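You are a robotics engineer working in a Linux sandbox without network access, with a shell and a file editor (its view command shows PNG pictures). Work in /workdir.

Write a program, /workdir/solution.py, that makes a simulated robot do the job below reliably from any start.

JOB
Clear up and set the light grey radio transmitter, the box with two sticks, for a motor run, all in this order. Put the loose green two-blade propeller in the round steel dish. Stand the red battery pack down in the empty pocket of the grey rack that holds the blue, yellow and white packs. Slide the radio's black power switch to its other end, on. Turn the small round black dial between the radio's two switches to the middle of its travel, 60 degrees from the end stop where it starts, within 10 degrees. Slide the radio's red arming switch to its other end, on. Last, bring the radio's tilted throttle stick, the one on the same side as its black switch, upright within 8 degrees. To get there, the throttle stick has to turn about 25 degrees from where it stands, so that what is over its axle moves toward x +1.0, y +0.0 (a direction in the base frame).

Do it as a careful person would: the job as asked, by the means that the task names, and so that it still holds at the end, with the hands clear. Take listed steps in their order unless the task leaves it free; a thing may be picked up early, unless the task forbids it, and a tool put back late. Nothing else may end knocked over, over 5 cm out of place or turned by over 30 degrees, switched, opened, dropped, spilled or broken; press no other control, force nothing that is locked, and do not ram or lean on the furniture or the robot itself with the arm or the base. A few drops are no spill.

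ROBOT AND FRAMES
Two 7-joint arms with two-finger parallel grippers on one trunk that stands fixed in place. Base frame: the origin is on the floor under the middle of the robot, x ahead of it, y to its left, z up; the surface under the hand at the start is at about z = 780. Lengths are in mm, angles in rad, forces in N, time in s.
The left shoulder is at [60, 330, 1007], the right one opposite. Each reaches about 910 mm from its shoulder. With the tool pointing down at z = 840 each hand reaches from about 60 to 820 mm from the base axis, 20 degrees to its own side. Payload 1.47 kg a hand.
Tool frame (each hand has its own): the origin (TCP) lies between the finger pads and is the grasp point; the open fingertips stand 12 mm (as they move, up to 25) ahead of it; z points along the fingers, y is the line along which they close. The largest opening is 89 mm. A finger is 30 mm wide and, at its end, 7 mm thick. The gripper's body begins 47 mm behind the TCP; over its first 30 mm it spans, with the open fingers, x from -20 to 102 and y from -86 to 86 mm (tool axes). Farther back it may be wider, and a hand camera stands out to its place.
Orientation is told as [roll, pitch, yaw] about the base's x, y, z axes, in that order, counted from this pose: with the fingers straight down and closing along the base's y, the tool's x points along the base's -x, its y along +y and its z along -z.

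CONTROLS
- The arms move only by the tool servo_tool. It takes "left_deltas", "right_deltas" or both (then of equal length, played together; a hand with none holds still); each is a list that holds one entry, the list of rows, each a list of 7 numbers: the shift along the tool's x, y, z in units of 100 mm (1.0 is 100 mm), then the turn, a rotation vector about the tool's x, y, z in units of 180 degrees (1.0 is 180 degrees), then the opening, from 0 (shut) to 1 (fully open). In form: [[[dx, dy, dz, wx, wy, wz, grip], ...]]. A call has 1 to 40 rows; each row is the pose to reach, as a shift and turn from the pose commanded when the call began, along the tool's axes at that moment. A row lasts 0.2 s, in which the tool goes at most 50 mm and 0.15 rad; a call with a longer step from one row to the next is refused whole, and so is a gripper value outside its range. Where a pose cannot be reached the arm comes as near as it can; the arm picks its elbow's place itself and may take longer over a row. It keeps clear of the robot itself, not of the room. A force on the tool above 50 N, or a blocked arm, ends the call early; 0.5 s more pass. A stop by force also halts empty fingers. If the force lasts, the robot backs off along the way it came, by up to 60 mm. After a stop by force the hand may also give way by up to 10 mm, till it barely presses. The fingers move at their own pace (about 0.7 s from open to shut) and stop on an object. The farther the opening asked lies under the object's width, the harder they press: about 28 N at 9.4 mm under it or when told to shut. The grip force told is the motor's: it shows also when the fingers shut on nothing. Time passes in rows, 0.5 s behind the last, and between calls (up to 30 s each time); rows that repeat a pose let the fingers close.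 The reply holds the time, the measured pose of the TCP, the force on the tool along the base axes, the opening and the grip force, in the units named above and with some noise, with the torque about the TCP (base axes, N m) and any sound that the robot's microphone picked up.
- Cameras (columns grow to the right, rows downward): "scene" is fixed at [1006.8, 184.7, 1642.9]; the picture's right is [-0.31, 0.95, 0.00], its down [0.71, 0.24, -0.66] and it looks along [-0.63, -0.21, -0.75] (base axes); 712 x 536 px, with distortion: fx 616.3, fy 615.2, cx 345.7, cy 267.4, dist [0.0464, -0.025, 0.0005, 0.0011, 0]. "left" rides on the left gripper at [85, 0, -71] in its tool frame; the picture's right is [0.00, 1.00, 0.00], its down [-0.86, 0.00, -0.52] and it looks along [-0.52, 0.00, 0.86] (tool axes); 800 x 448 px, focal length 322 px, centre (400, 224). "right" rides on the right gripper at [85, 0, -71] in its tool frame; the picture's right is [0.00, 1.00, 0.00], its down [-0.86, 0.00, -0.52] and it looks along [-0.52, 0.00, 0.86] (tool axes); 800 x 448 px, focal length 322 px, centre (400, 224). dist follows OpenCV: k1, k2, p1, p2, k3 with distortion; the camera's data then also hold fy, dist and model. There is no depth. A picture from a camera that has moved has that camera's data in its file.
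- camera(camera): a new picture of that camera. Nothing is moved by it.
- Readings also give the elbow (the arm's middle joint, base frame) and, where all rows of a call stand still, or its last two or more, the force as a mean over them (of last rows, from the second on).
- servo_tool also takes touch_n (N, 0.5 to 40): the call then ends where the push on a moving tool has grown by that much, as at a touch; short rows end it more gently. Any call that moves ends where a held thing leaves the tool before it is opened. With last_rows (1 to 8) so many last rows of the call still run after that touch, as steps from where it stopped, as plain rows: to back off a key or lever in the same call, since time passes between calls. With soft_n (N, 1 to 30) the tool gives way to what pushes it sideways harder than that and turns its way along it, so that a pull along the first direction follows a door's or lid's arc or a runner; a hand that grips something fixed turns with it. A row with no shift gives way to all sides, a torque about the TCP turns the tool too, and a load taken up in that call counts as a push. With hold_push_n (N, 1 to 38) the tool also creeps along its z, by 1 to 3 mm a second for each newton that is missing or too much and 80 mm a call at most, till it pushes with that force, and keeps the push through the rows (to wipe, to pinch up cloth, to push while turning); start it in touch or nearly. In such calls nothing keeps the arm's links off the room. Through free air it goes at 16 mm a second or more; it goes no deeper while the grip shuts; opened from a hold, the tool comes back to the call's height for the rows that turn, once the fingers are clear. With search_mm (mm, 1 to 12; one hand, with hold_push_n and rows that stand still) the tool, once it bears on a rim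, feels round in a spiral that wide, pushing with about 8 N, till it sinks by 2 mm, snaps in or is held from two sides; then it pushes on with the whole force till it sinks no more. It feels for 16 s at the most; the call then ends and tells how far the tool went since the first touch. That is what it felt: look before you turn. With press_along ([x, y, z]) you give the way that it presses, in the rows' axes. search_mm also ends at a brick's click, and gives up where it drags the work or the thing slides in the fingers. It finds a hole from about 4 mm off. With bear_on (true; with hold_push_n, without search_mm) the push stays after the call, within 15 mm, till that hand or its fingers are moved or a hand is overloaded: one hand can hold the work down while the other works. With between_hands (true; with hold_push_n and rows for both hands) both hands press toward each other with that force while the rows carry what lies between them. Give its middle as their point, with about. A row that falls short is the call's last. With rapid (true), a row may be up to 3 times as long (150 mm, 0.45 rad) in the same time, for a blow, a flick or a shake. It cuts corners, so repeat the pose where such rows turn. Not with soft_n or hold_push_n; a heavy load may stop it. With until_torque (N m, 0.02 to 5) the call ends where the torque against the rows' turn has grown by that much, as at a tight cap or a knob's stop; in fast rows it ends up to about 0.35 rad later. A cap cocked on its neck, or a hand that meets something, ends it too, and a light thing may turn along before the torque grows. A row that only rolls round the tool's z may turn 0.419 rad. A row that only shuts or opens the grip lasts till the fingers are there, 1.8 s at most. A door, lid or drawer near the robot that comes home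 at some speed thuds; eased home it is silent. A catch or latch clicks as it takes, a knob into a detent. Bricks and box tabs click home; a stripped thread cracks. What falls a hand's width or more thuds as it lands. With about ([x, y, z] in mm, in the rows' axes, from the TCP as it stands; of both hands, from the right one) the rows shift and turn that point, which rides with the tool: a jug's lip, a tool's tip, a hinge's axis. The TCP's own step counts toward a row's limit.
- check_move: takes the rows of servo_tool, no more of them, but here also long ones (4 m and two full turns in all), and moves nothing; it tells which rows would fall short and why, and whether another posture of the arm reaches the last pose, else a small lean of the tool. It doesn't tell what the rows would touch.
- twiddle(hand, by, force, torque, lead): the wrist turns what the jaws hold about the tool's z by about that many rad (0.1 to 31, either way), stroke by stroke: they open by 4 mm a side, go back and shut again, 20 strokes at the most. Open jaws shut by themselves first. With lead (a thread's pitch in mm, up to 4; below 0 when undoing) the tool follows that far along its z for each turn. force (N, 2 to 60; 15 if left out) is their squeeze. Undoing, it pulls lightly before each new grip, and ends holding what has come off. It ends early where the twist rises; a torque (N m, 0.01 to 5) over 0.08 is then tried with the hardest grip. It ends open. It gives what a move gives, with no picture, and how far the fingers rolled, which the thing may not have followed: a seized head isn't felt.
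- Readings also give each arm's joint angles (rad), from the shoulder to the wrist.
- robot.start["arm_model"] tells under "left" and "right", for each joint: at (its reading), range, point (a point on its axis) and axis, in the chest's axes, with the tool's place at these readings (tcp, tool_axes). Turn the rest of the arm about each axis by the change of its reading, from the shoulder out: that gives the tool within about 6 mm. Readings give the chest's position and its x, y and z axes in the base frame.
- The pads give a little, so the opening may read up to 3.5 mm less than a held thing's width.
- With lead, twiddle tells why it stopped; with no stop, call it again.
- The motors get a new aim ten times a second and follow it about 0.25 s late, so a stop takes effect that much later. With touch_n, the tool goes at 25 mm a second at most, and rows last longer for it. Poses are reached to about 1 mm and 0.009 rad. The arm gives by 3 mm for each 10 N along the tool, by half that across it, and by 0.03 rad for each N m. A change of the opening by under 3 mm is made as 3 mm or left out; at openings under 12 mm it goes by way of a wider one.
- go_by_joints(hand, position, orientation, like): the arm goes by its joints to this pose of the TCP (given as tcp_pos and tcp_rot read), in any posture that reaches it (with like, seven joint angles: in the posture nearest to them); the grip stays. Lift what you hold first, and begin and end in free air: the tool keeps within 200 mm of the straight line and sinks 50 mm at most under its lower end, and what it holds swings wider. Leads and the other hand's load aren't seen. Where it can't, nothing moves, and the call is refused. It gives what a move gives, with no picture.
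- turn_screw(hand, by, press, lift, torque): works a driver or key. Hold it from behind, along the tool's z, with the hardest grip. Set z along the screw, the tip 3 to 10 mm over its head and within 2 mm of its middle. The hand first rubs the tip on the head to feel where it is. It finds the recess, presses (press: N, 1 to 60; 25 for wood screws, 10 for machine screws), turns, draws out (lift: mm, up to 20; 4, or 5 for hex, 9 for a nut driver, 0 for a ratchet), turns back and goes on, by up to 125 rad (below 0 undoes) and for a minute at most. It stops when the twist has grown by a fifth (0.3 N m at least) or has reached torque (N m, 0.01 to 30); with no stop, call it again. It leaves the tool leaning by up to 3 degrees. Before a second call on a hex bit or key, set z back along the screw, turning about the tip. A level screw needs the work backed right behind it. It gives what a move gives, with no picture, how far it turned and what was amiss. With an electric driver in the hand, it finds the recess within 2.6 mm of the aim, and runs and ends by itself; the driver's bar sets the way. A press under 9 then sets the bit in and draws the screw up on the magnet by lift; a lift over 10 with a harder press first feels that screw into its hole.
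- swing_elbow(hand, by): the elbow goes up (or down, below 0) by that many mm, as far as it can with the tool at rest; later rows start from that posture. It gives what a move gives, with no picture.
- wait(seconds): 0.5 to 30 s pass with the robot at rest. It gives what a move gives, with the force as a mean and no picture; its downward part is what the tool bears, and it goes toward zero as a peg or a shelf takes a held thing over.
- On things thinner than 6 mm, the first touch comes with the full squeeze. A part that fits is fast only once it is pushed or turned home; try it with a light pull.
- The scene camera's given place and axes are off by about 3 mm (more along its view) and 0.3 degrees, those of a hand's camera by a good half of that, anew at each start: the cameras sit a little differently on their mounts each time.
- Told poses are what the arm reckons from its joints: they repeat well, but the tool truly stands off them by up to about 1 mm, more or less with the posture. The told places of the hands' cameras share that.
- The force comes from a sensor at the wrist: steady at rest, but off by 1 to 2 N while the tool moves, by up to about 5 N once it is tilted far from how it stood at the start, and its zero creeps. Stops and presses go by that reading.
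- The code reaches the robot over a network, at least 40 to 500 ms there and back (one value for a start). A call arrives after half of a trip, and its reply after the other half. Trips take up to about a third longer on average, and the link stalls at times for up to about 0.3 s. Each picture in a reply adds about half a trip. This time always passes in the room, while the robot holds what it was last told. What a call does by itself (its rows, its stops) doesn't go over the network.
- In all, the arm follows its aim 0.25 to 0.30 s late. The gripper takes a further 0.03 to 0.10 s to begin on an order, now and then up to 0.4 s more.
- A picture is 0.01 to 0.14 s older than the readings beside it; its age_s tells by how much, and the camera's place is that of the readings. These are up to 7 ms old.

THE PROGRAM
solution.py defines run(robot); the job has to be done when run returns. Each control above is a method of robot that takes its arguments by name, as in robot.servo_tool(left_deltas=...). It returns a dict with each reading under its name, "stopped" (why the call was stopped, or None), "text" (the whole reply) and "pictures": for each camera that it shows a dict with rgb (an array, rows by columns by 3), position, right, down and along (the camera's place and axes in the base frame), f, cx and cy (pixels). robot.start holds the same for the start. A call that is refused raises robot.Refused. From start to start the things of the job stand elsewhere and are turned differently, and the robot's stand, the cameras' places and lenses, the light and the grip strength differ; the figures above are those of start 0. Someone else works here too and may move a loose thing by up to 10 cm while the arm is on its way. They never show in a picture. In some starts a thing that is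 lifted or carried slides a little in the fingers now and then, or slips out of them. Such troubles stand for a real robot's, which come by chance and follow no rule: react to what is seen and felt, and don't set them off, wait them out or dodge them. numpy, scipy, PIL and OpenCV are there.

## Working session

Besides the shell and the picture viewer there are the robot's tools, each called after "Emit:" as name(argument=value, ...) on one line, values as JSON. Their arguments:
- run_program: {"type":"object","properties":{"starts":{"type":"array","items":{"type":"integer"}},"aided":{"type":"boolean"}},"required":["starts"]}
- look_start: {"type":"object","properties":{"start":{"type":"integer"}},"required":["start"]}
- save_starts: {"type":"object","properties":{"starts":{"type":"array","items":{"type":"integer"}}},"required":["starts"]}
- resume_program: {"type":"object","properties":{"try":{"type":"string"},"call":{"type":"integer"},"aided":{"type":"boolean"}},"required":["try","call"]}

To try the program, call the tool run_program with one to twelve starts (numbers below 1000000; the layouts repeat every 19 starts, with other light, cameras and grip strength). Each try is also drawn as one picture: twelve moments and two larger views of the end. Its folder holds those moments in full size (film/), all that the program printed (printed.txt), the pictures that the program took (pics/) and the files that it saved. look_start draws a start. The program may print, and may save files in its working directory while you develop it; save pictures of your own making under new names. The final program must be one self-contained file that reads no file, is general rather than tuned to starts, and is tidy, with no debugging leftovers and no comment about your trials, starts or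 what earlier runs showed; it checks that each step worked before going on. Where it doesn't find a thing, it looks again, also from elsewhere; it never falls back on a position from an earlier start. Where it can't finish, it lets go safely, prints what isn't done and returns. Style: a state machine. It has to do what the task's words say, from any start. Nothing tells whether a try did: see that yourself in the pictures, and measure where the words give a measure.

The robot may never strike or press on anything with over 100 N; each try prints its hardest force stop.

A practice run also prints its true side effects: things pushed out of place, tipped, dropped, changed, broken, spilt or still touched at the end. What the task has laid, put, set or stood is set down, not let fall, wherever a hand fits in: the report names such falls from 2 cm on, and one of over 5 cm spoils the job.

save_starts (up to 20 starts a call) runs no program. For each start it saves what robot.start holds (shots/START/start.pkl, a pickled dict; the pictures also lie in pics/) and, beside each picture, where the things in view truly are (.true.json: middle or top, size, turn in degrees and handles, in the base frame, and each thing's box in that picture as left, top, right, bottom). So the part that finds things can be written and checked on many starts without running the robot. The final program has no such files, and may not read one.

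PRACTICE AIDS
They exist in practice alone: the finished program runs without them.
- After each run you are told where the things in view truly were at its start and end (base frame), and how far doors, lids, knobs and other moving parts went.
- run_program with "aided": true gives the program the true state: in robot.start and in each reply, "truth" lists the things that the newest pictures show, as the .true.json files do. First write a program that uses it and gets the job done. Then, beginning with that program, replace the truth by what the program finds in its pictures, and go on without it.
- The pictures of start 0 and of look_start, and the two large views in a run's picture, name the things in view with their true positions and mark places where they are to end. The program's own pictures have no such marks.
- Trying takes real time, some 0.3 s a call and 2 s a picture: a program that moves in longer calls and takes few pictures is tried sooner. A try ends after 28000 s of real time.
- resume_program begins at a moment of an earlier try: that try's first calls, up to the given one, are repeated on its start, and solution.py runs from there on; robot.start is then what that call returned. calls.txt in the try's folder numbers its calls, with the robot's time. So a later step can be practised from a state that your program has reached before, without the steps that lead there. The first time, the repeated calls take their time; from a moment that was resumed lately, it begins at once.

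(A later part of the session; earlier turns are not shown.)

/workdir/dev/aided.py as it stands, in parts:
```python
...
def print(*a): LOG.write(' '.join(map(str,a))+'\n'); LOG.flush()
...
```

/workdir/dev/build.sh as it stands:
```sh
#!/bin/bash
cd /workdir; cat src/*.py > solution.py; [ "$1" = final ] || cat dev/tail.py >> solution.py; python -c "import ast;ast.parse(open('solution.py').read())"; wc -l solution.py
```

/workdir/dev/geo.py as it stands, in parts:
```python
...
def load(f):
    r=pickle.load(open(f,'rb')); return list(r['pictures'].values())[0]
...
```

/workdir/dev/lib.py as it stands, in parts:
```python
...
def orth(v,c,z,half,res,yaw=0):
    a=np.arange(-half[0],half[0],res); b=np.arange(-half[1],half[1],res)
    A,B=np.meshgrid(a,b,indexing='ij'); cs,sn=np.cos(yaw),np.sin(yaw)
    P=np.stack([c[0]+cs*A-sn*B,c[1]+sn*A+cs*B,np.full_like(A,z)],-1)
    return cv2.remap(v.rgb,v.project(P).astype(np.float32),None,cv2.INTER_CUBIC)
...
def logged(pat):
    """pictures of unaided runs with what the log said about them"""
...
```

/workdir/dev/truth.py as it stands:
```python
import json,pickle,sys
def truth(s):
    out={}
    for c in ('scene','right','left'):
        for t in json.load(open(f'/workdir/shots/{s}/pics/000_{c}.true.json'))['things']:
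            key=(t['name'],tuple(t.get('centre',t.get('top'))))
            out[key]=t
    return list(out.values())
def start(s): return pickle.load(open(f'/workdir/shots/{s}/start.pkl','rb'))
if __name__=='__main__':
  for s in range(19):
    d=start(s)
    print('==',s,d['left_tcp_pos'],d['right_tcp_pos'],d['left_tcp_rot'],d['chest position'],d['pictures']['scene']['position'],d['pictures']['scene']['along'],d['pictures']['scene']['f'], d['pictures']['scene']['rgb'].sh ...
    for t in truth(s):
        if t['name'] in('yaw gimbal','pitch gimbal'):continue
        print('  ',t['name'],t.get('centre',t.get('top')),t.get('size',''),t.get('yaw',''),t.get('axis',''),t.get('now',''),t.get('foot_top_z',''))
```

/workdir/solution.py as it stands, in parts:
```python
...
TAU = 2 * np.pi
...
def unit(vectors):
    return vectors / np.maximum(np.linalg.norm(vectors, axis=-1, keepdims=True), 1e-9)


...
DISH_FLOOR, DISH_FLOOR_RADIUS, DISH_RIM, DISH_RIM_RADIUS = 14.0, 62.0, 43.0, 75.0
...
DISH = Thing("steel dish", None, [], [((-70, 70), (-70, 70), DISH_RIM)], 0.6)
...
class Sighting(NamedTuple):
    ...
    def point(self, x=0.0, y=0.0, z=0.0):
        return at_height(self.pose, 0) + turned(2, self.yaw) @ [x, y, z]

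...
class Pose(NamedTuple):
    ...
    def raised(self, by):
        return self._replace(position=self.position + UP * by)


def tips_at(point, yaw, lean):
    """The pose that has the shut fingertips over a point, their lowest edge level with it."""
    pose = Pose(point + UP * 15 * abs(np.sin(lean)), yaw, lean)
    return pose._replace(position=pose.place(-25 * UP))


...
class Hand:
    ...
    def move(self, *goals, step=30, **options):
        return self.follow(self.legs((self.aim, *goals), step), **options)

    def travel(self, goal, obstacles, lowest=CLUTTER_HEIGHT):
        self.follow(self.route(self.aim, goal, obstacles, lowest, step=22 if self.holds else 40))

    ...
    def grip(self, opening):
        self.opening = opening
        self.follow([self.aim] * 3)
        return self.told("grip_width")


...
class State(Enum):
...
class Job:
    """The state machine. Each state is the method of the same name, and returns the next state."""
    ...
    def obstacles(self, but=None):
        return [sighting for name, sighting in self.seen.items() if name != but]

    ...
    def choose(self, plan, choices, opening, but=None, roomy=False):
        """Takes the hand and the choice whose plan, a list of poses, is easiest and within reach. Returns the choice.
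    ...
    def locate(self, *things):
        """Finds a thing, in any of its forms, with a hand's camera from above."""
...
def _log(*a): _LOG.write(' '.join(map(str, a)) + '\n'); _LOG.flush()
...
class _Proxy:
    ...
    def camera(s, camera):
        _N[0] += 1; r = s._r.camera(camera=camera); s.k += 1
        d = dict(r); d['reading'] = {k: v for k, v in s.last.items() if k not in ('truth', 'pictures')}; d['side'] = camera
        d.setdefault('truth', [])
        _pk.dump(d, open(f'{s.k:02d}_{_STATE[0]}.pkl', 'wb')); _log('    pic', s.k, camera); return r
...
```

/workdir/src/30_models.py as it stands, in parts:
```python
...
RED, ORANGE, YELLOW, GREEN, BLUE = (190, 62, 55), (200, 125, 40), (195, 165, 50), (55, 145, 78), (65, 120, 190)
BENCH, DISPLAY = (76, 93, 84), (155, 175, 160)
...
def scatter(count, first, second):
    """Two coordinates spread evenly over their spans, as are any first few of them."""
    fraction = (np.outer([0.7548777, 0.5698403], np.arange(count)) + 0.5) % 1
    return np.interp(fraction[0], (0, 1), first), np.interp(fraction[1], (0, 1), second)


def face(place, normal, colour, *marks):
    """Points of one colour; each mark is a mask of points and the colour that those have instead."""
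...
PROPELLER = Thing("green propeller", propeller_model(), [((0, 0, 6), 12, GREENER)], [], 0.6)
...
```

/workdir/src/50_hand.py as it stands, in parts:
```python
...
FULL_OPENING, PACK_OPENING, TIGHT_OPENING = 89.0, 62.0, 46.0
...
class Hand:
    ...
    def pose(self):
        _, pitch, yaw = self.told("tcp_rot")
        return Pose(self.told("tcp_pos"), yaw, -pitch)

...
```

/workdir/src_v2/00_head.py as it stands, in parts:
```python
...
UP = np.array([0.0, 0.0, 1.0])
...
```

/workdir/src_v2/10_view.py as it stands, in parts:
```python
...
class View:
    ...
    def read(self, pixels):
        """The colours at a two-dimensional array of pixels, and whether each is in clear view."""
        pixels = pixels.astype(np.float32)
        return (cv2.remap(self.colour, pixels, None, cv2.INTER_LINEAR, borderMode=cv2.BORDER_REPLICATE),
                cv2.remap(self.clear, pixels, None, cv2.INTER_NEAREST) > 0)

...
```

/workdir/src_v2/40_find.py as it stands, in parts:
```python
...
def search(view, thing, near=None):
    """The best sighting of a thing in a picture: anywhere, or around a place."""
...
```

Emit:
run_program(starts=[3,10], aided=true)

```text
start 3: the program ran to its end; ended at 347 s after 201 calls; force stops 0; side effects: none; picture: runs/014_start3/film.png
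truly, at the start (base frame, mm): two-blade test propeller middle [477.0, -219.0, 786.0], turned 49.0 degrees; dish top [635.0, -450.0, 794.0], turned -90.0 degrees; flight pack middle [529.0, 269.0, 816.0], turned 81.0 degrees; first rack pocket top [514.0, 509.0, 786.0], turned -40.0 degrees; radio power switch middle [690.0, 70.0, 828.0], slid to 0.0 (shut 0.0, open 12.0); model dial middle [680.0, 10.0, 830.0], turned to -60.0 degrees (shut -60.0, open 60.0); arming switch middle [690.0, -38.0, 828.0], slid to 0.0 (shut 0.0, open 12.0); throttle stick middle [621.0, 62.0, 846.0], turned to -25.0 degrees (shut -25.0, open 25.0); yaw gimbal middle [634.0, 62.0, 818.0], turned to 0.0 degrees (shut -25.0, open 25.0); roll stick middle [634.0, -42.0, 849.0], turned to 0.0 degrees (shut -25.0, open 25.0); alcohol spray bottle trigger middle [360.0, -469.0, 960.0], turned to -0.0 degrees (shut 0.0, open 20.0); pitch gimbal middle [634.0, -42.0, 818.0], turned to -0.0 degrees (shut -25.0, open 25.0); flight pack middle [606.0, 432.0, 822.0], turned -40.0 degrees; flight pack middle [652.0, 393.0, 822.0], turned -40.0 degrees; radio transmitter middle [683.0, 10.0, 804.0], turned -90.0 degrees; flight pack middle [560.0, 470.0, 822.0], turned -40.0 degrees
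truly, at the end (base frame, mm): two-blade test propeller middle [477.0, -219.0, 786.0], turned 49.0 degrees; dish top [635.0, -450.0, 794.0], turned -90.0 degrees; flight pack middle [391.0, 389.0, 816.0], turned 145.0 degrees; first rack pocket top [514.0, 509.0, 786.0], turned -40.0 degrees; radio power switch middle [690.0, 70.0, 828.0], slid to 0.0 (shut 0.0, open 12.0); model dial middle [680.0, 10.0, 830.0], turned to -60.0 degrees (shut -60.0, open 60.0); arming switch middle [690.0, -38.0, 828.0], slid to 0.0 (shut 0.0, open 12.0); throttle stick middle [621.0, 62.0, 846.0], turned to -25.0 degrees (shut -25.0, open 25.0); alcohol spray bottle trigger middle [360.0, -469.0, 960.0], turned to -0.0 degrees (shut 0.0, open 20.0); alcohol spray bottle middle [360.0, -500.0, 892.0], turned -90.0 degrees; sponge middle [485.0, -490.0, 796.0]; flight pack middle [560.0, 470.0, 822.0], turned -40.0 degrees; flight pack middle [606.0, 432.0, 822.0], turned -40.0 degrees; battery rack middle [583.0, 451.0, 794.0], turned -40.0 degrees; flight pack middle [652.0, 393.0, 822.0], turned -40.0 degrees; steel parts dish middle [635.0, -450.0, 801.0], turned -90.0 degrees
truly, parts that move: radio power switch slides from 0 (shut) to 12 (open) mm: 0 at the start, 0 to 0 on the way, 0 at the end; model dial turns from -60 (shut) to 60 (open) degrees: -60 at the start, -60 to -60 on the way, -60 at the end; arming switch slides from 0 (shut) to 12 (open) mm: 0 at the start, 0 to 0 on the way, 0 at the end; throttle stick turns from -25 (shut) to 25 (open) degrees: -25 at the start, -25 to -25 on the way, -25 at the end; yaw gimbal turns from -25 (shut) to 25 (open) degrees: 0 at the start, 0 to 0 on the way, 0 at the end; roll stick turns from -25 (shut) to 25 (open) degrees: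 0 at the start, 0 to 0 on the way, 0 at the end; alcohol spray bottle trigger turns from 0 (shut) to 20 (open) degrees: -0 at the start, -0 to -0 on the way, -0 at the end; pitch gimbal turns from -25 (shut) to 25 (open) degrees: -0 at the start, -0 to -0 on the way, -0 at the end
All steps are done.

start 10: the program ran to its end; ended at 257 s after 145 calls; force stops 0; side effects: none; picture: runs/014_start10/film.png
truly, at the start (base frame, mm): two-blade test propeller middle [374.0, -96.0, 786.0], turned -32.0 degrees; dish top [535.0, -550.0, 794.0], turned -90.0 degrees; flight pack middle [395.0, 67.0, 816.0], turned 30.0 degrees; first rack pocket top [506.0, 280.0, 786.0], turned -78.0 degrees; radio power switch middle [590.0, -30.0, 828.0], slid to 0.0 (shut 0.0, open 12.0); model dial middle [580.0, -90.0, 830.0], turned to -60.0 degrees (shut -60.0, open 60.0); arming switch middle [590.0, -138.0, 828.0], slid to 0.0 (shut 0.0, open 12.0); throttle stick middle [521.0, -38.0, 846.0], turned to -25.0 degrees (shut -25.0, open 25.0); flight pack middle [531.0, 163.0, 822.0], turned -78.0 degrees; flight pack middle [544.0, 104.0, 822.0], turned -78.0 degrees; flight pack middle [519.0, 221.0, 822.0], turned -78.0 degrees; roll stick middle [534.0, -142.0, 849.0], turned to 0.0 degrees (shut -25.0, open 25.0); battery rack middle [525.0, 192.0, 794.0], turned -78.0 degrees; pitch gimbal middle [534.0, -142.0, 818.0], turned to -0.0 degrees (shut -25.0, open 25.0); yaw gimbal middle [534.0, -38.0, 818.0], turned to 0.0 degrees (shut -25.0, open 25.0); alcohol spray bottle trigger middle [260.0, -569.0, 960.0], turned to -0.0 degrees (shut 0.0, open 20.0)
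truly, at the end (base frame, mm): two-blade test propeller middle [374.0, -96.0, 786.0], turned -32.0 degrees; dish top [535.0, -550.0, 794.0], turned -90.0 degrees; flight pack middle [360.0, 391.0, 816.0], turned 109.0 degrees; first rack pocket top [506.0, 280.0, 786.0], turned -78.0 degrees; radio power switch middle [590.0, -30.0, 828.0], slid to 0.0 (shut 0.0, open 12.0); model dial middle [580.0, -90.0, 830.0], turned to -60.0 degrees (shut -60.0, open 60.0); arming switch middle [590.0, -138.0, 828.0], slid to 0.0 (shut 0.0, open 12.0); throttle stick middle [521.0, -38.0, 846.0], turned to -25.0 degrees (shut -25.0, open 25.0); alcohol spray bottle trigger middle [260.0, -569.0, 960.0], turned to -0.0 degrees (shut 0.0, open 20.0); flight pack middle [519.0, 221.0, 822.0], turned -78.0 degrees; alcohol spray bottle middle [260.0, -600.0, 892.0], turned -90.0 degrees; roll stick middle [534.0, -142.0, 849.0], turned to 0.0 degrees (shut -25.0, open 25.0); cell checker middle [550.0, -350.0, 794.0], turned -90.0 degrees; flight pack middle [531.0, 163.0, 822.0], turned -78.0 degrees; battery rack middle [525.0, 192.0, 794.0], turned -78.0 degrees; pitch gimbal middle [534.0, -142.0, 818.0], turned to -0.0 degrees (shut -25.0, open 25.0)
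truly, parts that move: radio power switch slides from 0 (shut) to 12 (open) mm: 0 at the start, 0 to 0 on the way, 0 at the end; model dial turns from -60 (shut) to 60 (open) degrees: -60 at the start, -60 to -60 on the way, -60 at the end; arming switch slides from 0 (shut) to 12 (open) mm: 0 at the start, 0 to 0 on the way, 0 at the end; throttle stick turns from -25 (shut) to 25 (open) degrees: -25 at the start, -25 to -25 on the way, -25 at the end; roll stick turns from -25 (shut) to 25 (open) degrees: 0 at the start, 0 to 0 on the way, 0 at the end; pitch gimbal turns from -25 (shut) to 25 (open) degrees: -0 at the start, -0 to -0 on the way, -0 at the end; yaw gimbal turns from -25 (shut) to 25 (open) degrees: 0 at the start, 0 to 0 on the way, 0 at the end; alcohol spray bottle trigger turns from 0 (shut) to 20 (open) degrees: -0 at the start, -0 to -0 on the way, -0 at the end
All steps are done.
```

```bash
cd /workdir && grep "DROPPED\|SEATED\|!!" runs/014*/log.txt | uniq | cut -c1-150; cp -r src src_v3
cat dev/drop.py
```

```text
runs/014_start10/log.txt:DROPPED 1 at -25 11 [([-25.0, 10.0, 64.0], 0)]
runs/014_start10/log.txt:DROPPED 2 at -11 -11 [([-12.0, -12.0, 64.0], 0)]
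runs/014_start10/log.txt:DROPPED 3 at -24 -24 [([-24.0, -23.0, 64.0], 0)]
runs/014_start10/log.txt:DROPPED 4 at -13 -14 [([-14.0, -14.0, 64.0], 0)]
runs/014_start10/log.txt:DROPPED 5 at -28 10 [([-29.0, 10.0, 64.0], 0)]
runs/014_start10/log.txt:DROPPED 6 at -22 -18 [([-22.0, -19.0, 64.0], 0)]
runs/014_start3/log.txt:DROPPED 1 at -1 14 [([-1.0, -8.0, 45.0], 72)]
runs/014_start3/log.txt:DROPPED 2 at 3 20 [([2.0, 20.0, 64.0], 0)]
runs/014_start3/log.txt:DROPPED 3 at -15 23 [([-13.0, 24.0, 64.0], 0)]
runs/014_start3/log.txt:DROPPED 4 at 1 -40 [([7.0, -91.0, 19.0], 90)]
runs/014_start3/log.txt:DROPPED 5 at -24 -19 [([-25.0, -20.0, 64.0], 0)]
runs/014_start3/log.txt:DROPPED 6 at -1 25 [([0.0, 25.0, 64.0], 0)]


# ======== practice only: lay the pack on its side once, to rehearse the recovery
_seat = Job.seat_pack
def _seat_drop(self):
    if not getattr(self, '_dropped', False):
        self._dropped = True
        h = self.hand; rng = np.random.default_rng(int(abs(self.robot.start['left_tcp_pos'][0] * 10)))
        rack = self.seen[RACK.name]; part = rng.uniform(0.0, 0.6)
        p = h.aim.position + part * (rack.point() - h.aim.position) * [1, 1, 0]; p[0] = max(p[0], 380)
        goal = Pose(p + UP * 50, h.aim.yaw, rng.choice([-0.45, 0.45]))
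        h.travel(goal, self.obstacles(PACK.name), lowest=50); h.grip(80); h.move(h.aim._replace(lean=0.0).raised(30)); h.grip(0)
        _log('DROPPED')
    return _seat(self)
Job.seat_pack = _seat_drop
```

```bash
cd /workdir && cat > dev/prop.py <<'E'


# ======== practice only: let the propeller go on the way / at the dish's rim, several times
_lay = Job.lay_propeller
_D = dict(n=0)
def _lay_drop(self):
    h = self.hand
    if h.holds:
        _D['n'] += 1
        if _D['n'] > 5: return _lay(self)
        self.visits.clear(); self.setbacks = 0
        rng = np.random.default_rng(int(abs(self.robot.start['left_tcp_pos'][0] * 10)) + _D['n'])
        dish = self.seen.get(DISH.name) or self.locate(DISH)
        _D.setdefault('way', unit((h.aim.position - dish.point()) * [1, 1, 0]))
        r = rng.uniform(70, 115)
        plan = lambda yaw: [tips_at(dish.point(z=DISH_RIM + 15) + r * _D['way'], yaw, h.aim.lean)]
        c = self.choose(plan, zip(rng.uniform(0, TAU, 3)), 12)
        h.travel(plan(*c)[0], self.obstacles(), lowest=58); h.grip(40); h.move(h.aim.raised(40)); h.grip(0)
        t = [t for t in self.robot._r.camera(camera=h.side).get('truth', []) if t['name'] == 'two-blade test propeller']
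        t = [(round(float(np.linalg.norm((np.array(x['centre']) - dish.point())[:2]))), x['centre'][2] - 780, x.get('tilt')) for x in t]
        _log('DROPPED', _D['n'], 'at', round(r), t)
    return _lay(self)
Job.lay_propeller = _lay_drop
Job.take_pack = lambda self: State.DONE
E
dev/build.sh; cat dev/prop.py >> solution.py
```

```text
1289 solution.py
```

Emit:
run_program(starts=[0,2,7,12], aided=true)

```text
start 0: the program ran to its end; ended at 180 s after 126 calls; force stops 0; side effects: test prop was dropped, not set down; two-blade test propeller was let fall 6 cm into its place; picture: runs/015_start0/film.png
truly, at the start (base frame, mm): two-blade test propeller middle [280.0, -336.0, 786.0], turned -67.0 degrees; dish top [535.0, -450.0, 794.0], turned -90.0 degrees; flight pack middle [445.0, 331.0, 816.0], turned 179.0 degrees; first rack pocket top [522.0, 340.0, 786.0], turned 29.0 degrees; radio power switch middle [590.0, 70.0, 828.0], slid to 0.0 (shut 0.0, open 12.0); model dial middle [580.0, 10.0, 830.0], turned to -60.0 degrees (shut -60.0, open 60.0); arming switch middle [590.0, -38.0, 828.0], slid to 0.0 (shut 0.0, open 12.0); throttle stick middle [521.0, 62.0, 846.0], turned to -25.0 degrees (shut -25.0, open 25.0); yaw gimbal middle [534.0, 62.0, 818.0], turned to 0.0 degrees (shut -25.0, open 25.0); roll stick middle [534.0, -42.0, 849.0], turned to 0.0 degrees (shut -25.0, open 25.0); pitch gimbal middle [534.0, -42.0, 818.0], turned to -0.0 degrees (shut -25.0, open 25.0); flight pack middle [575.0, 369.0, 822.0], turned 29.0 degrees; radio transmitter middle [583.0, 10.0, 804.0], turned -90.0 degrees; alcohol spray bottle trigger middle [260.0, -469.0, 960.0], turned to -0.0 degrees (shut 0.0, open 20.0); cell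 checker middle [550.0, -250.0, 794.0], turned -90.0 degrees
truly, at the end (base frame, mm): two-blade test propeller middle [450.0, -419.0, 786.0], turned -61.0 degrees; dish top [535.0, -449.0, 794.0], turned -89.0 degrees; flight pack middle [445.0, 331.0, 816.0], turned 179.0 degrees; first rack pocket top [522.0, 340.0, 786.0], turned 29.0 degrees; radio power switch middle [590.0, 70.0, 828.0], slid to 0.0 (shut 0.0, open 12.0); model dial middle [580.0, 10.0, 830.0], turned to -60.0 degrees (shut -60.0, open 60.0); arming switch middle [590.0, -38.0, 828.0], slid to 0.0 (shut 0.0, open 12.0); throttle stick middle [521.0, 62.0, 846.0], turned to -25.0 degrees (shut -25.0, open 25.0); alcohol spray bottle trigger middle [260.0, -469.0, 960.0], turned to -0.0 degrees (shut 0.0, open 20.0); alcohol spray bottle middle [260.0, -500.0, 892.0], turned -90.0 degrees; sponge middle [385.0, -490.0, 796.0]; flight pack middle [575.0, 369.0, 822.0], turned 29.0 degrees; steel parts dish middle [535.0, -449.0, 801.0], turned -89.0 degrees; cell checker middle [550.0, -250.0, 794.0], turned -90.0 degrees; flight pack middle [627.0, 399.0, 822.0], turned 29.0 degrees; battery rack middle [601.0, 384.0, 794.0], turned 29.0 degrees
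truly, parts that move: radio power switch slides from 0 (shut) to 12 (open) mm: 0 at the start, 0 to 0 on the way, 0 at the end; model dial turns from -60 (shut) to 60 (open) degrees: -60 at the start, -60 to -60 on the way, -60 at the end; arming switch slides from 0 (shut) to 12 (open) mm: 0 at the start, 0 to 0 on the way, 0 at the end; throttle stick turns from -25 (shut) to 25 (open) degrees: -25 at the start, -25 to -25 on the way, -25 at the end; yaw gimbal turns from -25 (shut) to 25 (open) degrees: 0 at the start, 0 to 0 on the way, 0 at the end; roll stick turns from -25 (shut) to 25 (open) degrees: 0 at the start, 0 to 0 on the way, 0 at the end; pitch gimbal turns from -25 (shut) to 25 (open) degrees: -0 at the start, -0 to -0 on the way, -0 at the end; alcohol spray bottle trigger turns from 0 (shut) to 20 (open) degrees: -0 at the start, -0 to -0 on the way, -0 at the end
TAKE_PROPELLER: the hand touched something on its way down
TAKE_PROPELLER: the hand touched something on its way down
TAKE_PROPELLER: the hand touched something on its way down
TAKE_PROPELLER: the hand touched something on its way down
TAKE_PROPELLER: the hand touched something on its way down
TAKE_PROPELLER: the hand touched something on its way down
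TAKE_PROPELLER: the hand touched something on its way down
TAKE_PROPELLER: the hand touched something on its way down
Stopped at TAKE_PROPELLER: the hand touched something on its way down. Not done: put the propeller in the dish; stand the red pack in the rack; slide the power switch on; turn the dial to the middle; slide the arming switch on; bring the throttle stick upright.

start 2: the program ran to its end; ended at 552 s after 380 calls; force stops 0; side effects: two-blade test propeller was let fall 5 cm into its place; picture: runs/015_start2/film.png
truly, at the start (base frame, mm): two-blade test propeller middle [311.0, -177.0, 786.0], turned -3.0 degrees; dish top [585.0, -550.0, 794.0], turned -90.0 degrees; flight pack middle [388.0, 56.0, 816.0], turned -176.0 degrees; first rack pocket top [539.0, 365.0, 786.0], turned -14.0 degrees; radio power switch middle [640.0, -30.0, 828.0], slid to 0.0 (shut 0.0, open 12.0); model dial middle [630.0, -90.0, 830.0], turned to -60.0 degrees (shut -60.0, open 60.0); arming switch middle [640.0, -138.0, 828.0], slid to 0.0 (shut 0.0, open 12.0); throttle stick middle [571.0, -38.0, 846.0], turned to -25.0 degrees (shut -25.0, open 25.0); roll stick middle [584.0, -142.0, 849.0], turned to 0.0 degrees (shut -25.0, open 25.0); pitch gimbal middle [584.0, -142.0, 818.0], turned to -0.0 degrees (shut -25.0, open 25.0); alcohol spray bottle trigger middle [310.0, -569.0, 960.0], turned to -0.0 degrees (shut 0.0, open 20.0); yaw gimbal middle [584.0, -38.0, 818.0], turned to 0.0 degrees (shut -25.0, open 25.0); radio transmitter middle [633.0, -90.0, 804.0], turned -90.0 degrees; flight pack middle [597.0, 350.0, 822.0], turned -14.0 degrees; cell checker middle [600.0, -350.0, 794.0], turned -90.0 degrees
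truly, at the end (base frame, mm): two-blade test propeller middle [541.0, -466.0, 786.0], turned 173.0 degrees; dish top [585.0, -550.0, 794.0], turned -90.0 degrees; flight pack middle [388.0, 56.0, 816.0], turned -176.0 degrees; first rack pocket top [539.0, 365.0, 786.0], turned -14.0 degrees; radio power switch middle [640.0, -30.0, 828.0], slid to 0.0 (shut 0.0, open 12.0); model dial middle [630.0, -90.0, 830.0], turned to -60.0 degrees (shut -60.0, open 60.0); arming switch middle [640.0, -138.0, 828.0], slid to 0.0 (shut 0.0, open 12.0); throttle stick middle [571.0, -38.0, 846.0], turned to -25.0 degrees (shut -25.0, open 25.0); alcohol spray bottle trigger middle [310.0, -569.0, 960.0], turned to -0.0 degrees (shut 0.0, open 20.0); alcohol spray bottle middle [310.0, -600.0, 892.0], turned -90.0 degrees; flight pack middle [597.0, 350.0, 822.0], turned -14.0 degrees; roll stick middle [584.0, -142.0, 849.0], turned to 0.0 degrees (shut -25.0, open 25.0); cell checker middle [600.0, -350.0, 794.0], turned -90.0 degrees; sponge middle [435.0, -590.0, 796.0]; pitch gimbal middle [584.0, -142.0, 818.0], turned to -0.0 degrees (shut -25.0, open 25.0); battery rack middle [626.0, 343.0, 794.0], turned -14.0 degrees
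truly, parts that move: radio power switch slides from 0 (shut) to 12 (open) mm: 0 at the start, 0 to 0 on the way, 0 at the end; model dial turns from -60 (shut) to 60 (open) degrees: -60 at the start, -60 to -60 on the way, -60 at the end; arming switch slides from 0 (shut) to 12 (open) mm: 0 at the start, 0 to 0 on the way, 0 at the end; throttle stick turns from -25 (shut) to 25 (open) degrees: -25 at the start, -25 to -25 on the way, -25 at the end; roll stick turns from -25 (shut) to 25 (open) degrees: 0 at the start, 0 to 0 on the way, 0 at the end; pitch gimbal turns from -25 (shut) to 25 (open) degrees: -0 at the start, -0 to -0 on the way, -0 at the end; alcohol spray bottle trigger turns from 0 (shut) to 20 (open) degrees: -0 at the start, -0 to -0 on the way, -0 at the end; yaw gimbal turns from -25 (shut) to 25 (open) degrees: 0 at the start, 0 to 0 on the way, 0 at the end
TAKE_PROPELLER: the green propeller isn't to be seen
TAKE_PROPELLER: the green propeller isn't to be seen
TAKE_PROPELLER: the green propeller isn't to be seen
TAKE_PROPELLER: the green propeller isn't to be seen
TAKE_PROPELLER: the green propeller isn't to be seen
TAKE_PROPELLER: the green propeller isn't to be seen
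TAKE_PROPELLER: the green propeller isn't to be seen
TAKE_PROPELLER: the green propeller isn't to be seen
Stopped at TAKE_PROPELLER: the green propeller isn't to be seen. Not done: put the propeller in the dish; stand the red pack in the rack; slide the power switch on; turn the dial to the middle; slide the arming switch on; bring the throttle stick upright.

start 7: the program ran to its end; ended at 504 s after 334 calls; force stops 0; side effects: test prop was dropped, not set down; two-blade test propeller was let fall 6 cm into its place; picture: runs/015_start7/film.png
truly, at the start (base frame, mm): two-blade test propeller middle [307.0, -237.0, 786.0], turned 148.0 degrees; dish top [585.0, -500.0, 794.0], turned -90.0 degrees; flight pack middle [366.0, 351.0, 816.0], turned 48.0 degrees; first rack pocket top [506.0, 210.0, 786.0], turned 35.0 degrees; radio power switch middle [640.0, 20.0, 828.0], slid to 0.0 (shut 0.0, open 12.0); model dial middle [630.0, -40.0, 830.0], turned to -60.0 degrees (shut -60.0, open 60.0); arming switch middle [640.0, -88.0, 828.0], slid to 0.0 (shut 0.0, open 12.0); throttle stick middle [571.0, 12.0, 846.0], turned to -25.0 degrees (shut -25.0, open 25.0); alcohol spray bottle trigger middle [310.0, -519.0, 960.0], turned to -0.0 degrees (shut 0.0, open 20.0); roll stick middle [584.0, -92.0, 849.0], turned to 0.0 degrees (shut -25.0, open 25.0); pitch gimbal middle [584.0, -92.0, 818.0], turned to -0.0 degrees (shut -25.0, open 25.0); flight pack middle [555.0, 245.0, 822.0], turned 35.0 degrees; cell checker middle [600.0, -300.0, 794.0], turned -90.0 degrees; alcohol spray bottle middle [310.0, -550.0, 892.0], turned -90.0 degrees; yaw gimbal middle [584.0, 12.0, 818.0], turned to 0.0 degrees (shut -25.0, open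 25.0); radio transmitter middle [633.0, -40.0, 804.0], turned -90.0 degrees
truly, at the end (base frame, mm): two-blade test propeller middle [548.0, -425.0, 786.0], turned 33.0 degrees; dish top [585.0, -500.0, 794.0], turned -90.0 degrees; flight pack middle [366.0, 351.0, 816.0], turned 48.0 degrees; radio power switch middle [640.0, 20.0, 828.0], slid to 0.0 (shut 0.0, open 12.0); model dial middle [630.0, -40.0, 830.0], turned to -60.0 degrees (shut -60.0, open 60.0); arming switch middle [640.0, -88.0, 828.0], slid to 0.0 (shut 0.0, open 12.0); throttle stick middle [571.0, 12.0, 846.0], turned to -25.0 degrees (shut -25.0, open 25.0); alcohol spray bottle trigger middle [310.0, -519.0, 960.0], turned to -0.0 degrees (shut 0.0, open 20.0); alcohol spray bottle middle [310.0, -550.0, 892.0], turned -90.0 degrees; flight pack middle [555.0, 245.0, 822.0], turned 35.0 degrees; sponge middle [435.0, -540.0, 796.0]; flight pack middle [603.0, 279.0, 822.0], turned 35.0 degrees; battery rack middle [579.0, 262.0, 794.0], turned 35.0 degrees; cell checker middle [600.0, -300.0, 794.0], turned -90.0 degrees; flight pack middle [652.0, 314.0, 822.0], turned 35.0 degrees; roll stick middle [584.0, -92.0, 849.0], turned to 0.0 degrees (shut -25.0, open 25.0)
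truly, parts that move: radio power switch slides from 0 (shut) to 12 (open) mm: 0 at the start, 0 to 0 on the way, 0 at the end; model dial turns from -60 (shut) to 60 (open) degrees: -60 at the start, -60 to -60 on the way, -60 at the end; arming switch slides from 0 (shut) to 12 (open) mm: 0 at the start, 0 to 0 on the way, 0 at the end; throttle stick turns from -25 (shut) to 25 (open) degrees: -25 at the start, -25 to -25 on the way, -25 at the end; alcohol spray bottle trigger turns from 0 (shut) to 20 (open) degrees: -0 at the start, -0 to -0 on the way, -0 at the end; roll stick turns from -25 (shut) to 25 (open) degrees: 0 at the start, 0 to 0 on the way, 0 at the end; pitch gimbal turns from -25 (shut) to 25 (open) degrees: -0 at the start, -0 to -0 on the way, -0 at the end; yaw gimbal turns from -25 (shut) to 25 (open) degrees: 0 at the start, 0 to 0 on the way, 0 at the end
TAKE_PROPELLER: the green propeller isn't to be seen
TAKE_PROPELLER: the green propeller isn't to be seen
TAKE_PROPELLER: the green propeller isn't to be seen
TAKE_PROPELLER: the green propeller isn't to be seen
TAKE_PROPELLER: the green propeller isn't to be seen
TAKE_PROPELLER: the green propeller isn't to be seen
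TAKE_PROPELLER: the green propeller isn't to be seen
TAKE_PROPELLER: the green propeller isn't to be seen
Stopped at TAKE_PROPELLER: the green propeller isn't to be seen. Not done: put the propeller in the dish; stand the red pack in the rack; slide the power switch on; turn the dial to the middle; slide the arming switch on; bring the throttle stick upright.

start 12: the program ran to its end; ended at 235 s after 152 calls; force stops 0; side effects: test prop was dropped, not set down; two-blade test propeller was let fall 5 cm into its place; picture: runs/015_start12/film.png
truly, at the start (base frame, mm): two-blade test propeller middle [514.0, -323.0, 786.0], turned 91.0 degrees; dish top [635.0, -500.0, 794.0], turned -90.0 degrees; flight pack middle [377.0, 405.0, 816.0], turned 148.0 degrees; first rack pocket top [796.0, 314.0, 786.0], turned 160.0 degrees; radio power switch middle [690.0, 20.0, 828.0], slid to 0.0 (shut 0.0, open 12.0); model dial middle [680.0, -40.0, 830.0], turned to -60.0 degrees (shut -60.0, open 60.0); arming switch middle [690.0, -88.0, 828.0], slid to 0.0 (shut 0.0, open 12.0); throttle stick middle [621.0, 12.0, 846.0], turned to -25.0 degrees (shut -25.0, open 25.0); alcohol spray bottle trigger middle [360.0, -519.0, 960.0], turned to -0.0 degrees (shut 0.0, open 20.0); yaw gimbal middle [634.0, 12.0, 818.0], turned to 0.0 degrees (shut -25.0, open 25.0); roll stick middle [634.0, -92.0, 849.0], turned to 0.0 degrees (shut -25.0, open 25.0)
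truly, at the end (base frame, mm): two-blade test propeller middle [587.0, -432.0, 786.0], turned 40.0 degrees; dish top [634.0, -495.0, 794.0], turned -90.0 degrees; flight pack middle [377.0, 405.0, 816.0], turned 148.0 degrees; first rack pocket top [796.0, 314.0, 786.0], turned 160.0 degrees; radio power switch middle [690.0, 20.0, 828.0], slid to 0.0 (shut 0.0, open 12.0); model dial middle [680.0, -40.0, 830.0], turned to -60.0 degrees (shut -60.0, open 60.0); arming switch middle [690.0, -88.0, 828.0], slid to 0.0 (shut 0.0, open 12.0); throttle stick middle [621.0, 12.0, 846.0], turned to -25.0 degrees (shut -25.0, open 25.0); alcohol spray bottle trigger middle [360.0, -519.0, 960.0], turned to -0.0 degrees (shut 0.0, open 20.0); alcohol spray bottle middle [360.0, -550.0, 892.0], turned -90.0 degrees; sponge middle [485.0, -540.0, 796.0]; flight pack middle [626.0, 376.0, 822.0], turned 160.0 degrees; cell checker middle [650.0, -300.0, 794.0], turned -90.0 degrees
truly, parts that move: radio power switch slides from 0 (shut) to 12 (open) mm: 0 at the start, 0 to 0 on the way, 0 at the end; model dial turns from -60 (shut) to 60 (open) degrees: -60 at the start, -60 to -60 on the way, -60 at the end; arming switch slides from 0 (shut) to 12 (open) mm: 0 at the start, 0 to 0 on the way, 0 at the end; throttle stick turns from -25 (shut) to 25 (open) degrees: -25 at the start, -25 to -25 on the way, -25 at the end; alcohol spray bottle trigger turns from 0 (shut) to 20 (open) degrees: -0 at the start, -0 to -0 on the way, -0 at the end; yaw gimbal turns from -25 (shut) to 25 (open) degrees: 0 at the start, 0 to 0 on the way, 0 at the end; roll stick turns from -25 (shut) to 25 (open) degrees: 0 at the start, 0 to 0 on the way, 0 at the end; yellow-ringed motor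 bell turns from 0 (shut) to 360 (open) degrees: 0 at the start, 0 to 0 on the way, 0 at the end
TAKE_PROPELLER: the hand touched something on its way down
TAKE_PROPELLER: the green propeller isn't to be seen
TAKE_PROPELLER: the hand touched something on its way down
TAKE_PROPELLER: the hand touched something on its way down
TAKE_PROPELLER: the hand touched something on its way down
TAKE_PROPELLER: the hand touched something on its way down
TAKE_PROPELLER: the hand touched something on its way down
TAKE_PROPELLER: the hand touched something on its way down
Stopped at TAKE_PROPELLER: the hand touched something on its way down. Not done: put the propeller in the dish; stand the red pack in the rack; slide the power switch on; turn the dial to the middle; slide the arming switch on; bring the throttle stick upright.
```

```bash
cd /workdir && grep "DROPPED" runs/015*/log.txt; cd dev; python - <<'E'
from lib import *
ims=[]
for s in (0,2,7,12):
    L=open(f'/workdir/runs/015_start{s}/log.txt').read().split('DROPPED')[-1]
    print(s,'\n'.join(l[:130] for l in L.split('\n')[:32] if 'search' in l or 'follow' in l or 'stopped' in l or 'pic' in l))
    k=int(re.search(r'pic (\d+)',L)[1]); row=[]
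    for kk in (k+1,k+2,k+3,k+4):
        d=pickle.load(open(glob.glob(f'/workdir/runs/015_start{s}/{kk:02d}_*.pkl')[0],'rb'))
        if d['side']!='scene' and len(row)<2: row.append(d['pictures'][d['side']]['rgb'])
    ims.append(np.hstack(row))
cv2.imwrite('/workdir/dev/o.jpg',np.vstack(ims)[...,::-1])
E
```

```text
runs/015_start0/log.txt:DROPPED 1 at 99 [(90, 6.0, 0)]
runs/015_start12/log.txt:DROPPED 1 at 83 [(83, 6.0, 0)]
runs/015_start2/log.txt:DROPPED 1 at 114 [(114, 6.0, 0)]
runs/015_start2/log.txt:DROPPED 2 at 94 [(97, 6.0, 90)]
runs/015_start7/log.txt:DROPPED 1 at 85 [(84, 6.0, 90)]
0     pic 9 right
      search steel dish (535.0,-447.5,0.0) m0.82
    pic 10 right
    pic 11 right
      search green propeller (447.1,-416.4,300.4) m0.53
    pic 12 scene
      search green propeller (442.0,-386.8,108.9) m0.41
      search green propeller (619.8,372.2,301.4) m0.36
      search green propeller (280.2,-336.1,291.0) m0.83
    pic 13 right
      search green propeller (448.8,-416.5,296.2) m0.66
    pic 14 right
      follow green propeller (449.4,-416.4,296.9) m0.65
   r 21 [ 449.4 -416.4  807. ] y-63 l0 top 883 err [ 0.5  0.  39. ] F [-0.5 -0.8  1.7] w 40.5 c 44 ['stopped in row 13 (right hand
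    pic 15 right
      search green propeller (449.0,-416.8,296.5) m0.65
2     pic 16 right
      search steel dish (585.0,-552.5,0.0) m1.05
    pic 17 right
    pic 18 right
      search green propeller (541.1,-468.6,-3.4) m0.39
    pic 19 scene
      search green propeller (509.8,-466.4,190.8) m0.38
      search green propeller (644.4,370.5,75.4) m0.38
      search green propeller (313.2,-177.2,176.5) m0.73
    pic 20 right
      search green propeller (256.1,-296.4,270.8) m0.23
    pic 21 left
      search green propeller (610.9,368.9,80.8) m0.30
    pic 22 right
      search green propeller (424.2,-546.5,9.9) m0.23
    pic 23 right
      search green propeller (507.7,-108.8,88.9) m0.22
7     pic 9 right
      search steel dish (585.0,-497.5,0.0) m1.02
    pic 10 right
    pic 11 right
      search green propeller (256.6,-441.1,89.4) m0.25
    pic 12 scene
      search green propeller (546.7,-442.6,214.9) m0.50
      search green propeller (594.1,229.8,305.9) m0.36
      search green propeller (307.9,-237.6,325.6) m0.84
    pic 13 right
      search green propeller (602.4,-323.9,179.4) m0.42
    pic 14 left
      search green propeller (566.2,272.2,124.4) m0.29
    pic 15 right
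      search green propeller (403.6,-567.4,281.5) m0.34
    pic 16 right
      search green propeller (253.6,25.8,270.3) m0.24
12     pic 9 right
      search steel dish (635.0,-500.0,0.0) m0.85
    pic 10 right
    pic 11 right
      search green propeller (586.8,-430.5,38.5) m0.59
    pic 12 scene
      search green propeller (594.9,-429.4,218.3) m0.68
      search green propeller (796.4,141.1,92.0) m0.24
      search green propeller (512.0,-323.7,90.5) m0.69
    pic 13 right
      search green propeller (586.4,-431.4,37.9) m0.77
    pic 14 right
      follow green propeller (587.4,-431.6,38.1) m0.74
   r 21 [ 587.4 -431.6  807. ] y-142 l0 top 883 err [ 0.1 -0.9 17. ] F [-0.4 -2.1  0.3] w 40.3 c 44 ['stopped in row 19 (right han
    pic 15 right
      search green propeller (586.4,-430.4,213.5) m0.50
```

View /workdir/dev/o.jpg

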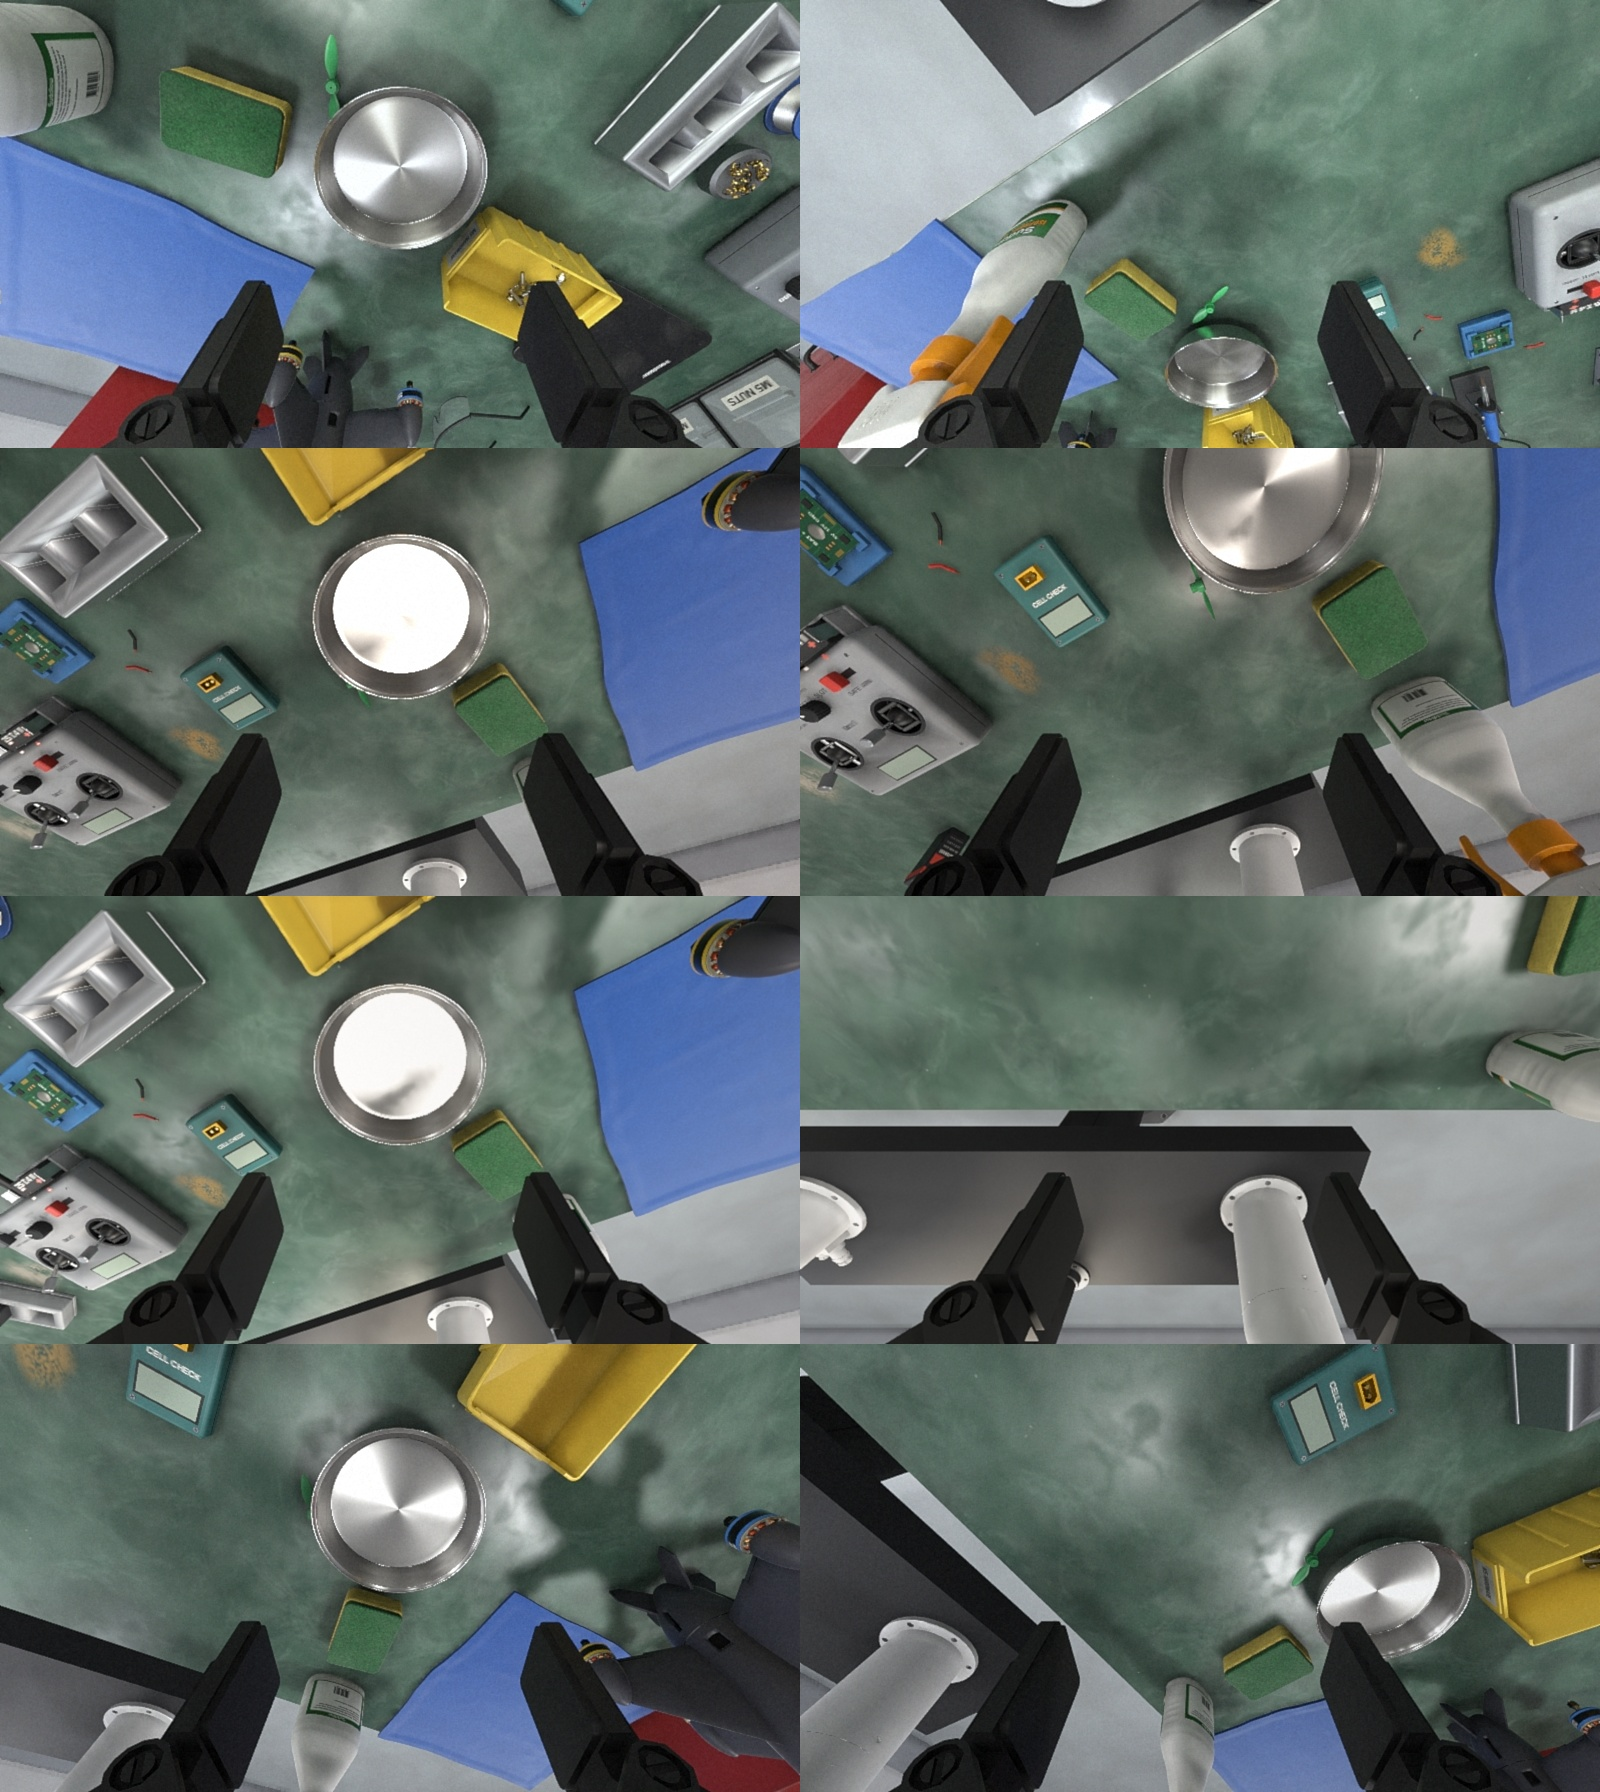

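```bash
cd /workdir/dev && cat > t_prop.py <<'E'
from lib import *
def pm(w,hub):
    x, y = scatter(900, (-46, 46), (-13, 13))
    blades = np.hypot((np.abs(x) - 21) / 17, y / w) < 1
    return PROPELLER._replace(model=face((x, y, 6), UP, BENCH, (blades | (np.hypot(x, y) < hub), GREEN)))
F=[PROPELLER,pm(3.5,6),pm(2.5,6),pm(1.8,6)]
tiles=[]
for v in logged('015_start[27]'):
    if v.side=='scene' or v.state not in('take_propeller',): continue
    ps=[t for t in v.d['truth'] if t['name']=='two-blade test propeller' and t['tilt']>45]
    if not ps: continue
    c=np.array(ps[0]['centre'])
    if np.linalg.norm((v.tcp-c)[:2])>110: continue
    res=[search(v,f,c) for f in F]
    print(v.name,'h%.0f'%(v.tcp[2]-780),np.round((v.position-c)[:2]),' | '.join('%.2f d%.0f'%(s.match,np.linalg.norm(s.pose[:2]-c[:2])) for s in res),flush=True)
    tiles.append(orth(v,c,786,(50,30),0.4,np.radians(ps[0]['yaw'])))
tiles=tiles[:20]; tiles+= [tiles[0]*0]*(20-len(tiles))
cv2.imwrite('o.jpg',np.vstack([np.hstack(tiles[:10]),np.hstack(tiles[10:])])[...,::-1])
E
python t_prop.py
```

```text
015_start2/18_take_propeller.pkl h229 [ 74. -45.] 0.39 d3 | 0.49 d3 | 0.53 d4 | 0.56 d4
015_start2/26_take_propeller.pkl h260 [-37. 161.] 0.43 d10 | 0.44 d7 | 0.43 d5 | 0.41 d6
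015_start2/32_take_propeller.pkl h260 [-87.  95.] 0.53 d6 | 0.57 d5 | 0.54 d5 | 0.51 d5
015_start2/38_take_propeller.pkl h260 [-36. 162.] 0.42 d10 | 0.43 d6 | 0.42 d5 | 0.39 d5
015_start2/44_take_propeller.pkl h260 [-87.  95.] 0.52 d6 | 0.56 d5 | 0.53 d4 | 0.50 d5
015_start2/50_take_propeller.pkl h259 [-37. 161.] 0.43 d5 | 0.44 d6 | 0.43 d5 | 0.41 d5
015_start2/56_take_propeller.pkl h260 [-86.  95.] 0.53 d5 | 0.56 d5 | 0.54 d3 | 0.51 d4
015_start2/62_take_propeller.pkl h260 [ 74. 163.] 0.56 d4 | 0.60 d5 | 0.59 d4 | 0.57 d4
015_start2/68_take_propeller.pkl h260 [81.  1.] 0.44 d3 | 0.54 d3 | 0.60 d3 | 0.61 d3
015_start2/74_take_propeller.pkl h260 [ 74. 162.] 0.57 d4 | 0.61 d4 | 0.60 d4 | 0.56 d4
015_start2/81_take_propeller.pkl h260 [-86.  95.] 0.52 d7 | 0.55 d6 | 0.52 d4 | 0.50 d5
015_start2/86_take_propeller.pkl h260 [115.  12.] 0.53 d3 | 0.64 d3 | 0.68 d3 | 0.68 d3
015_start2/92_take_propeller.pkl h261 [-31. 112.] 0.49 d6 | 0.52 d5 | 0.50 d4 | 0.47 d5
015_start2/98_take_propeller.pkl h260 [-37. 161.] 0.41 d6 | 0.43 d6 | 0.41 d4 | 0.39 d5
015_start7/13_take_propeller.pkl h260 [ 95. -74.] 0.42 d115 | 0.41 d115 | 0.37 d115 | 0.33 d115
015_start7/24_take_propeller.pkl h261 [-58.  79.] 0.57 d5 | 0.61 d5 | 0.59 d4 | 0.56 d4
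015_start7/35_take_propeller.pkl h260 [56. 79.] 0.49 d2 | 0.58 d2 | 0.61 d2 | 0.60 d2
015_start7/46_take_propeller.pkl h261 [-58.  80.] 0.56 d4 | 0.61 d4 | 0.59 d4 | 0.56 d4
015_start7/57_take_propeller.pkl h260 [-1. 95.] 0.53 d3 | 0.59 d3 | 0.59 d3 | 0.57 d3
015_start7/68_take_propeller.pkl h260 [-57.  81.] 0.58 d4 | 0.63 d5 | 0.61 d4 | 0.57 d4
015_start7/79_take_propeller.pkl h260 [-0. 95.] 0.52 d3 | 0.59 d3 | 0.59 d3 | 0.57 d3
015_start7/90_take_propeller.pkl h260 [-58.  80.] 0.59 d4 | 0.64 d4 | 0.61 d4 | 0.58 d4
```

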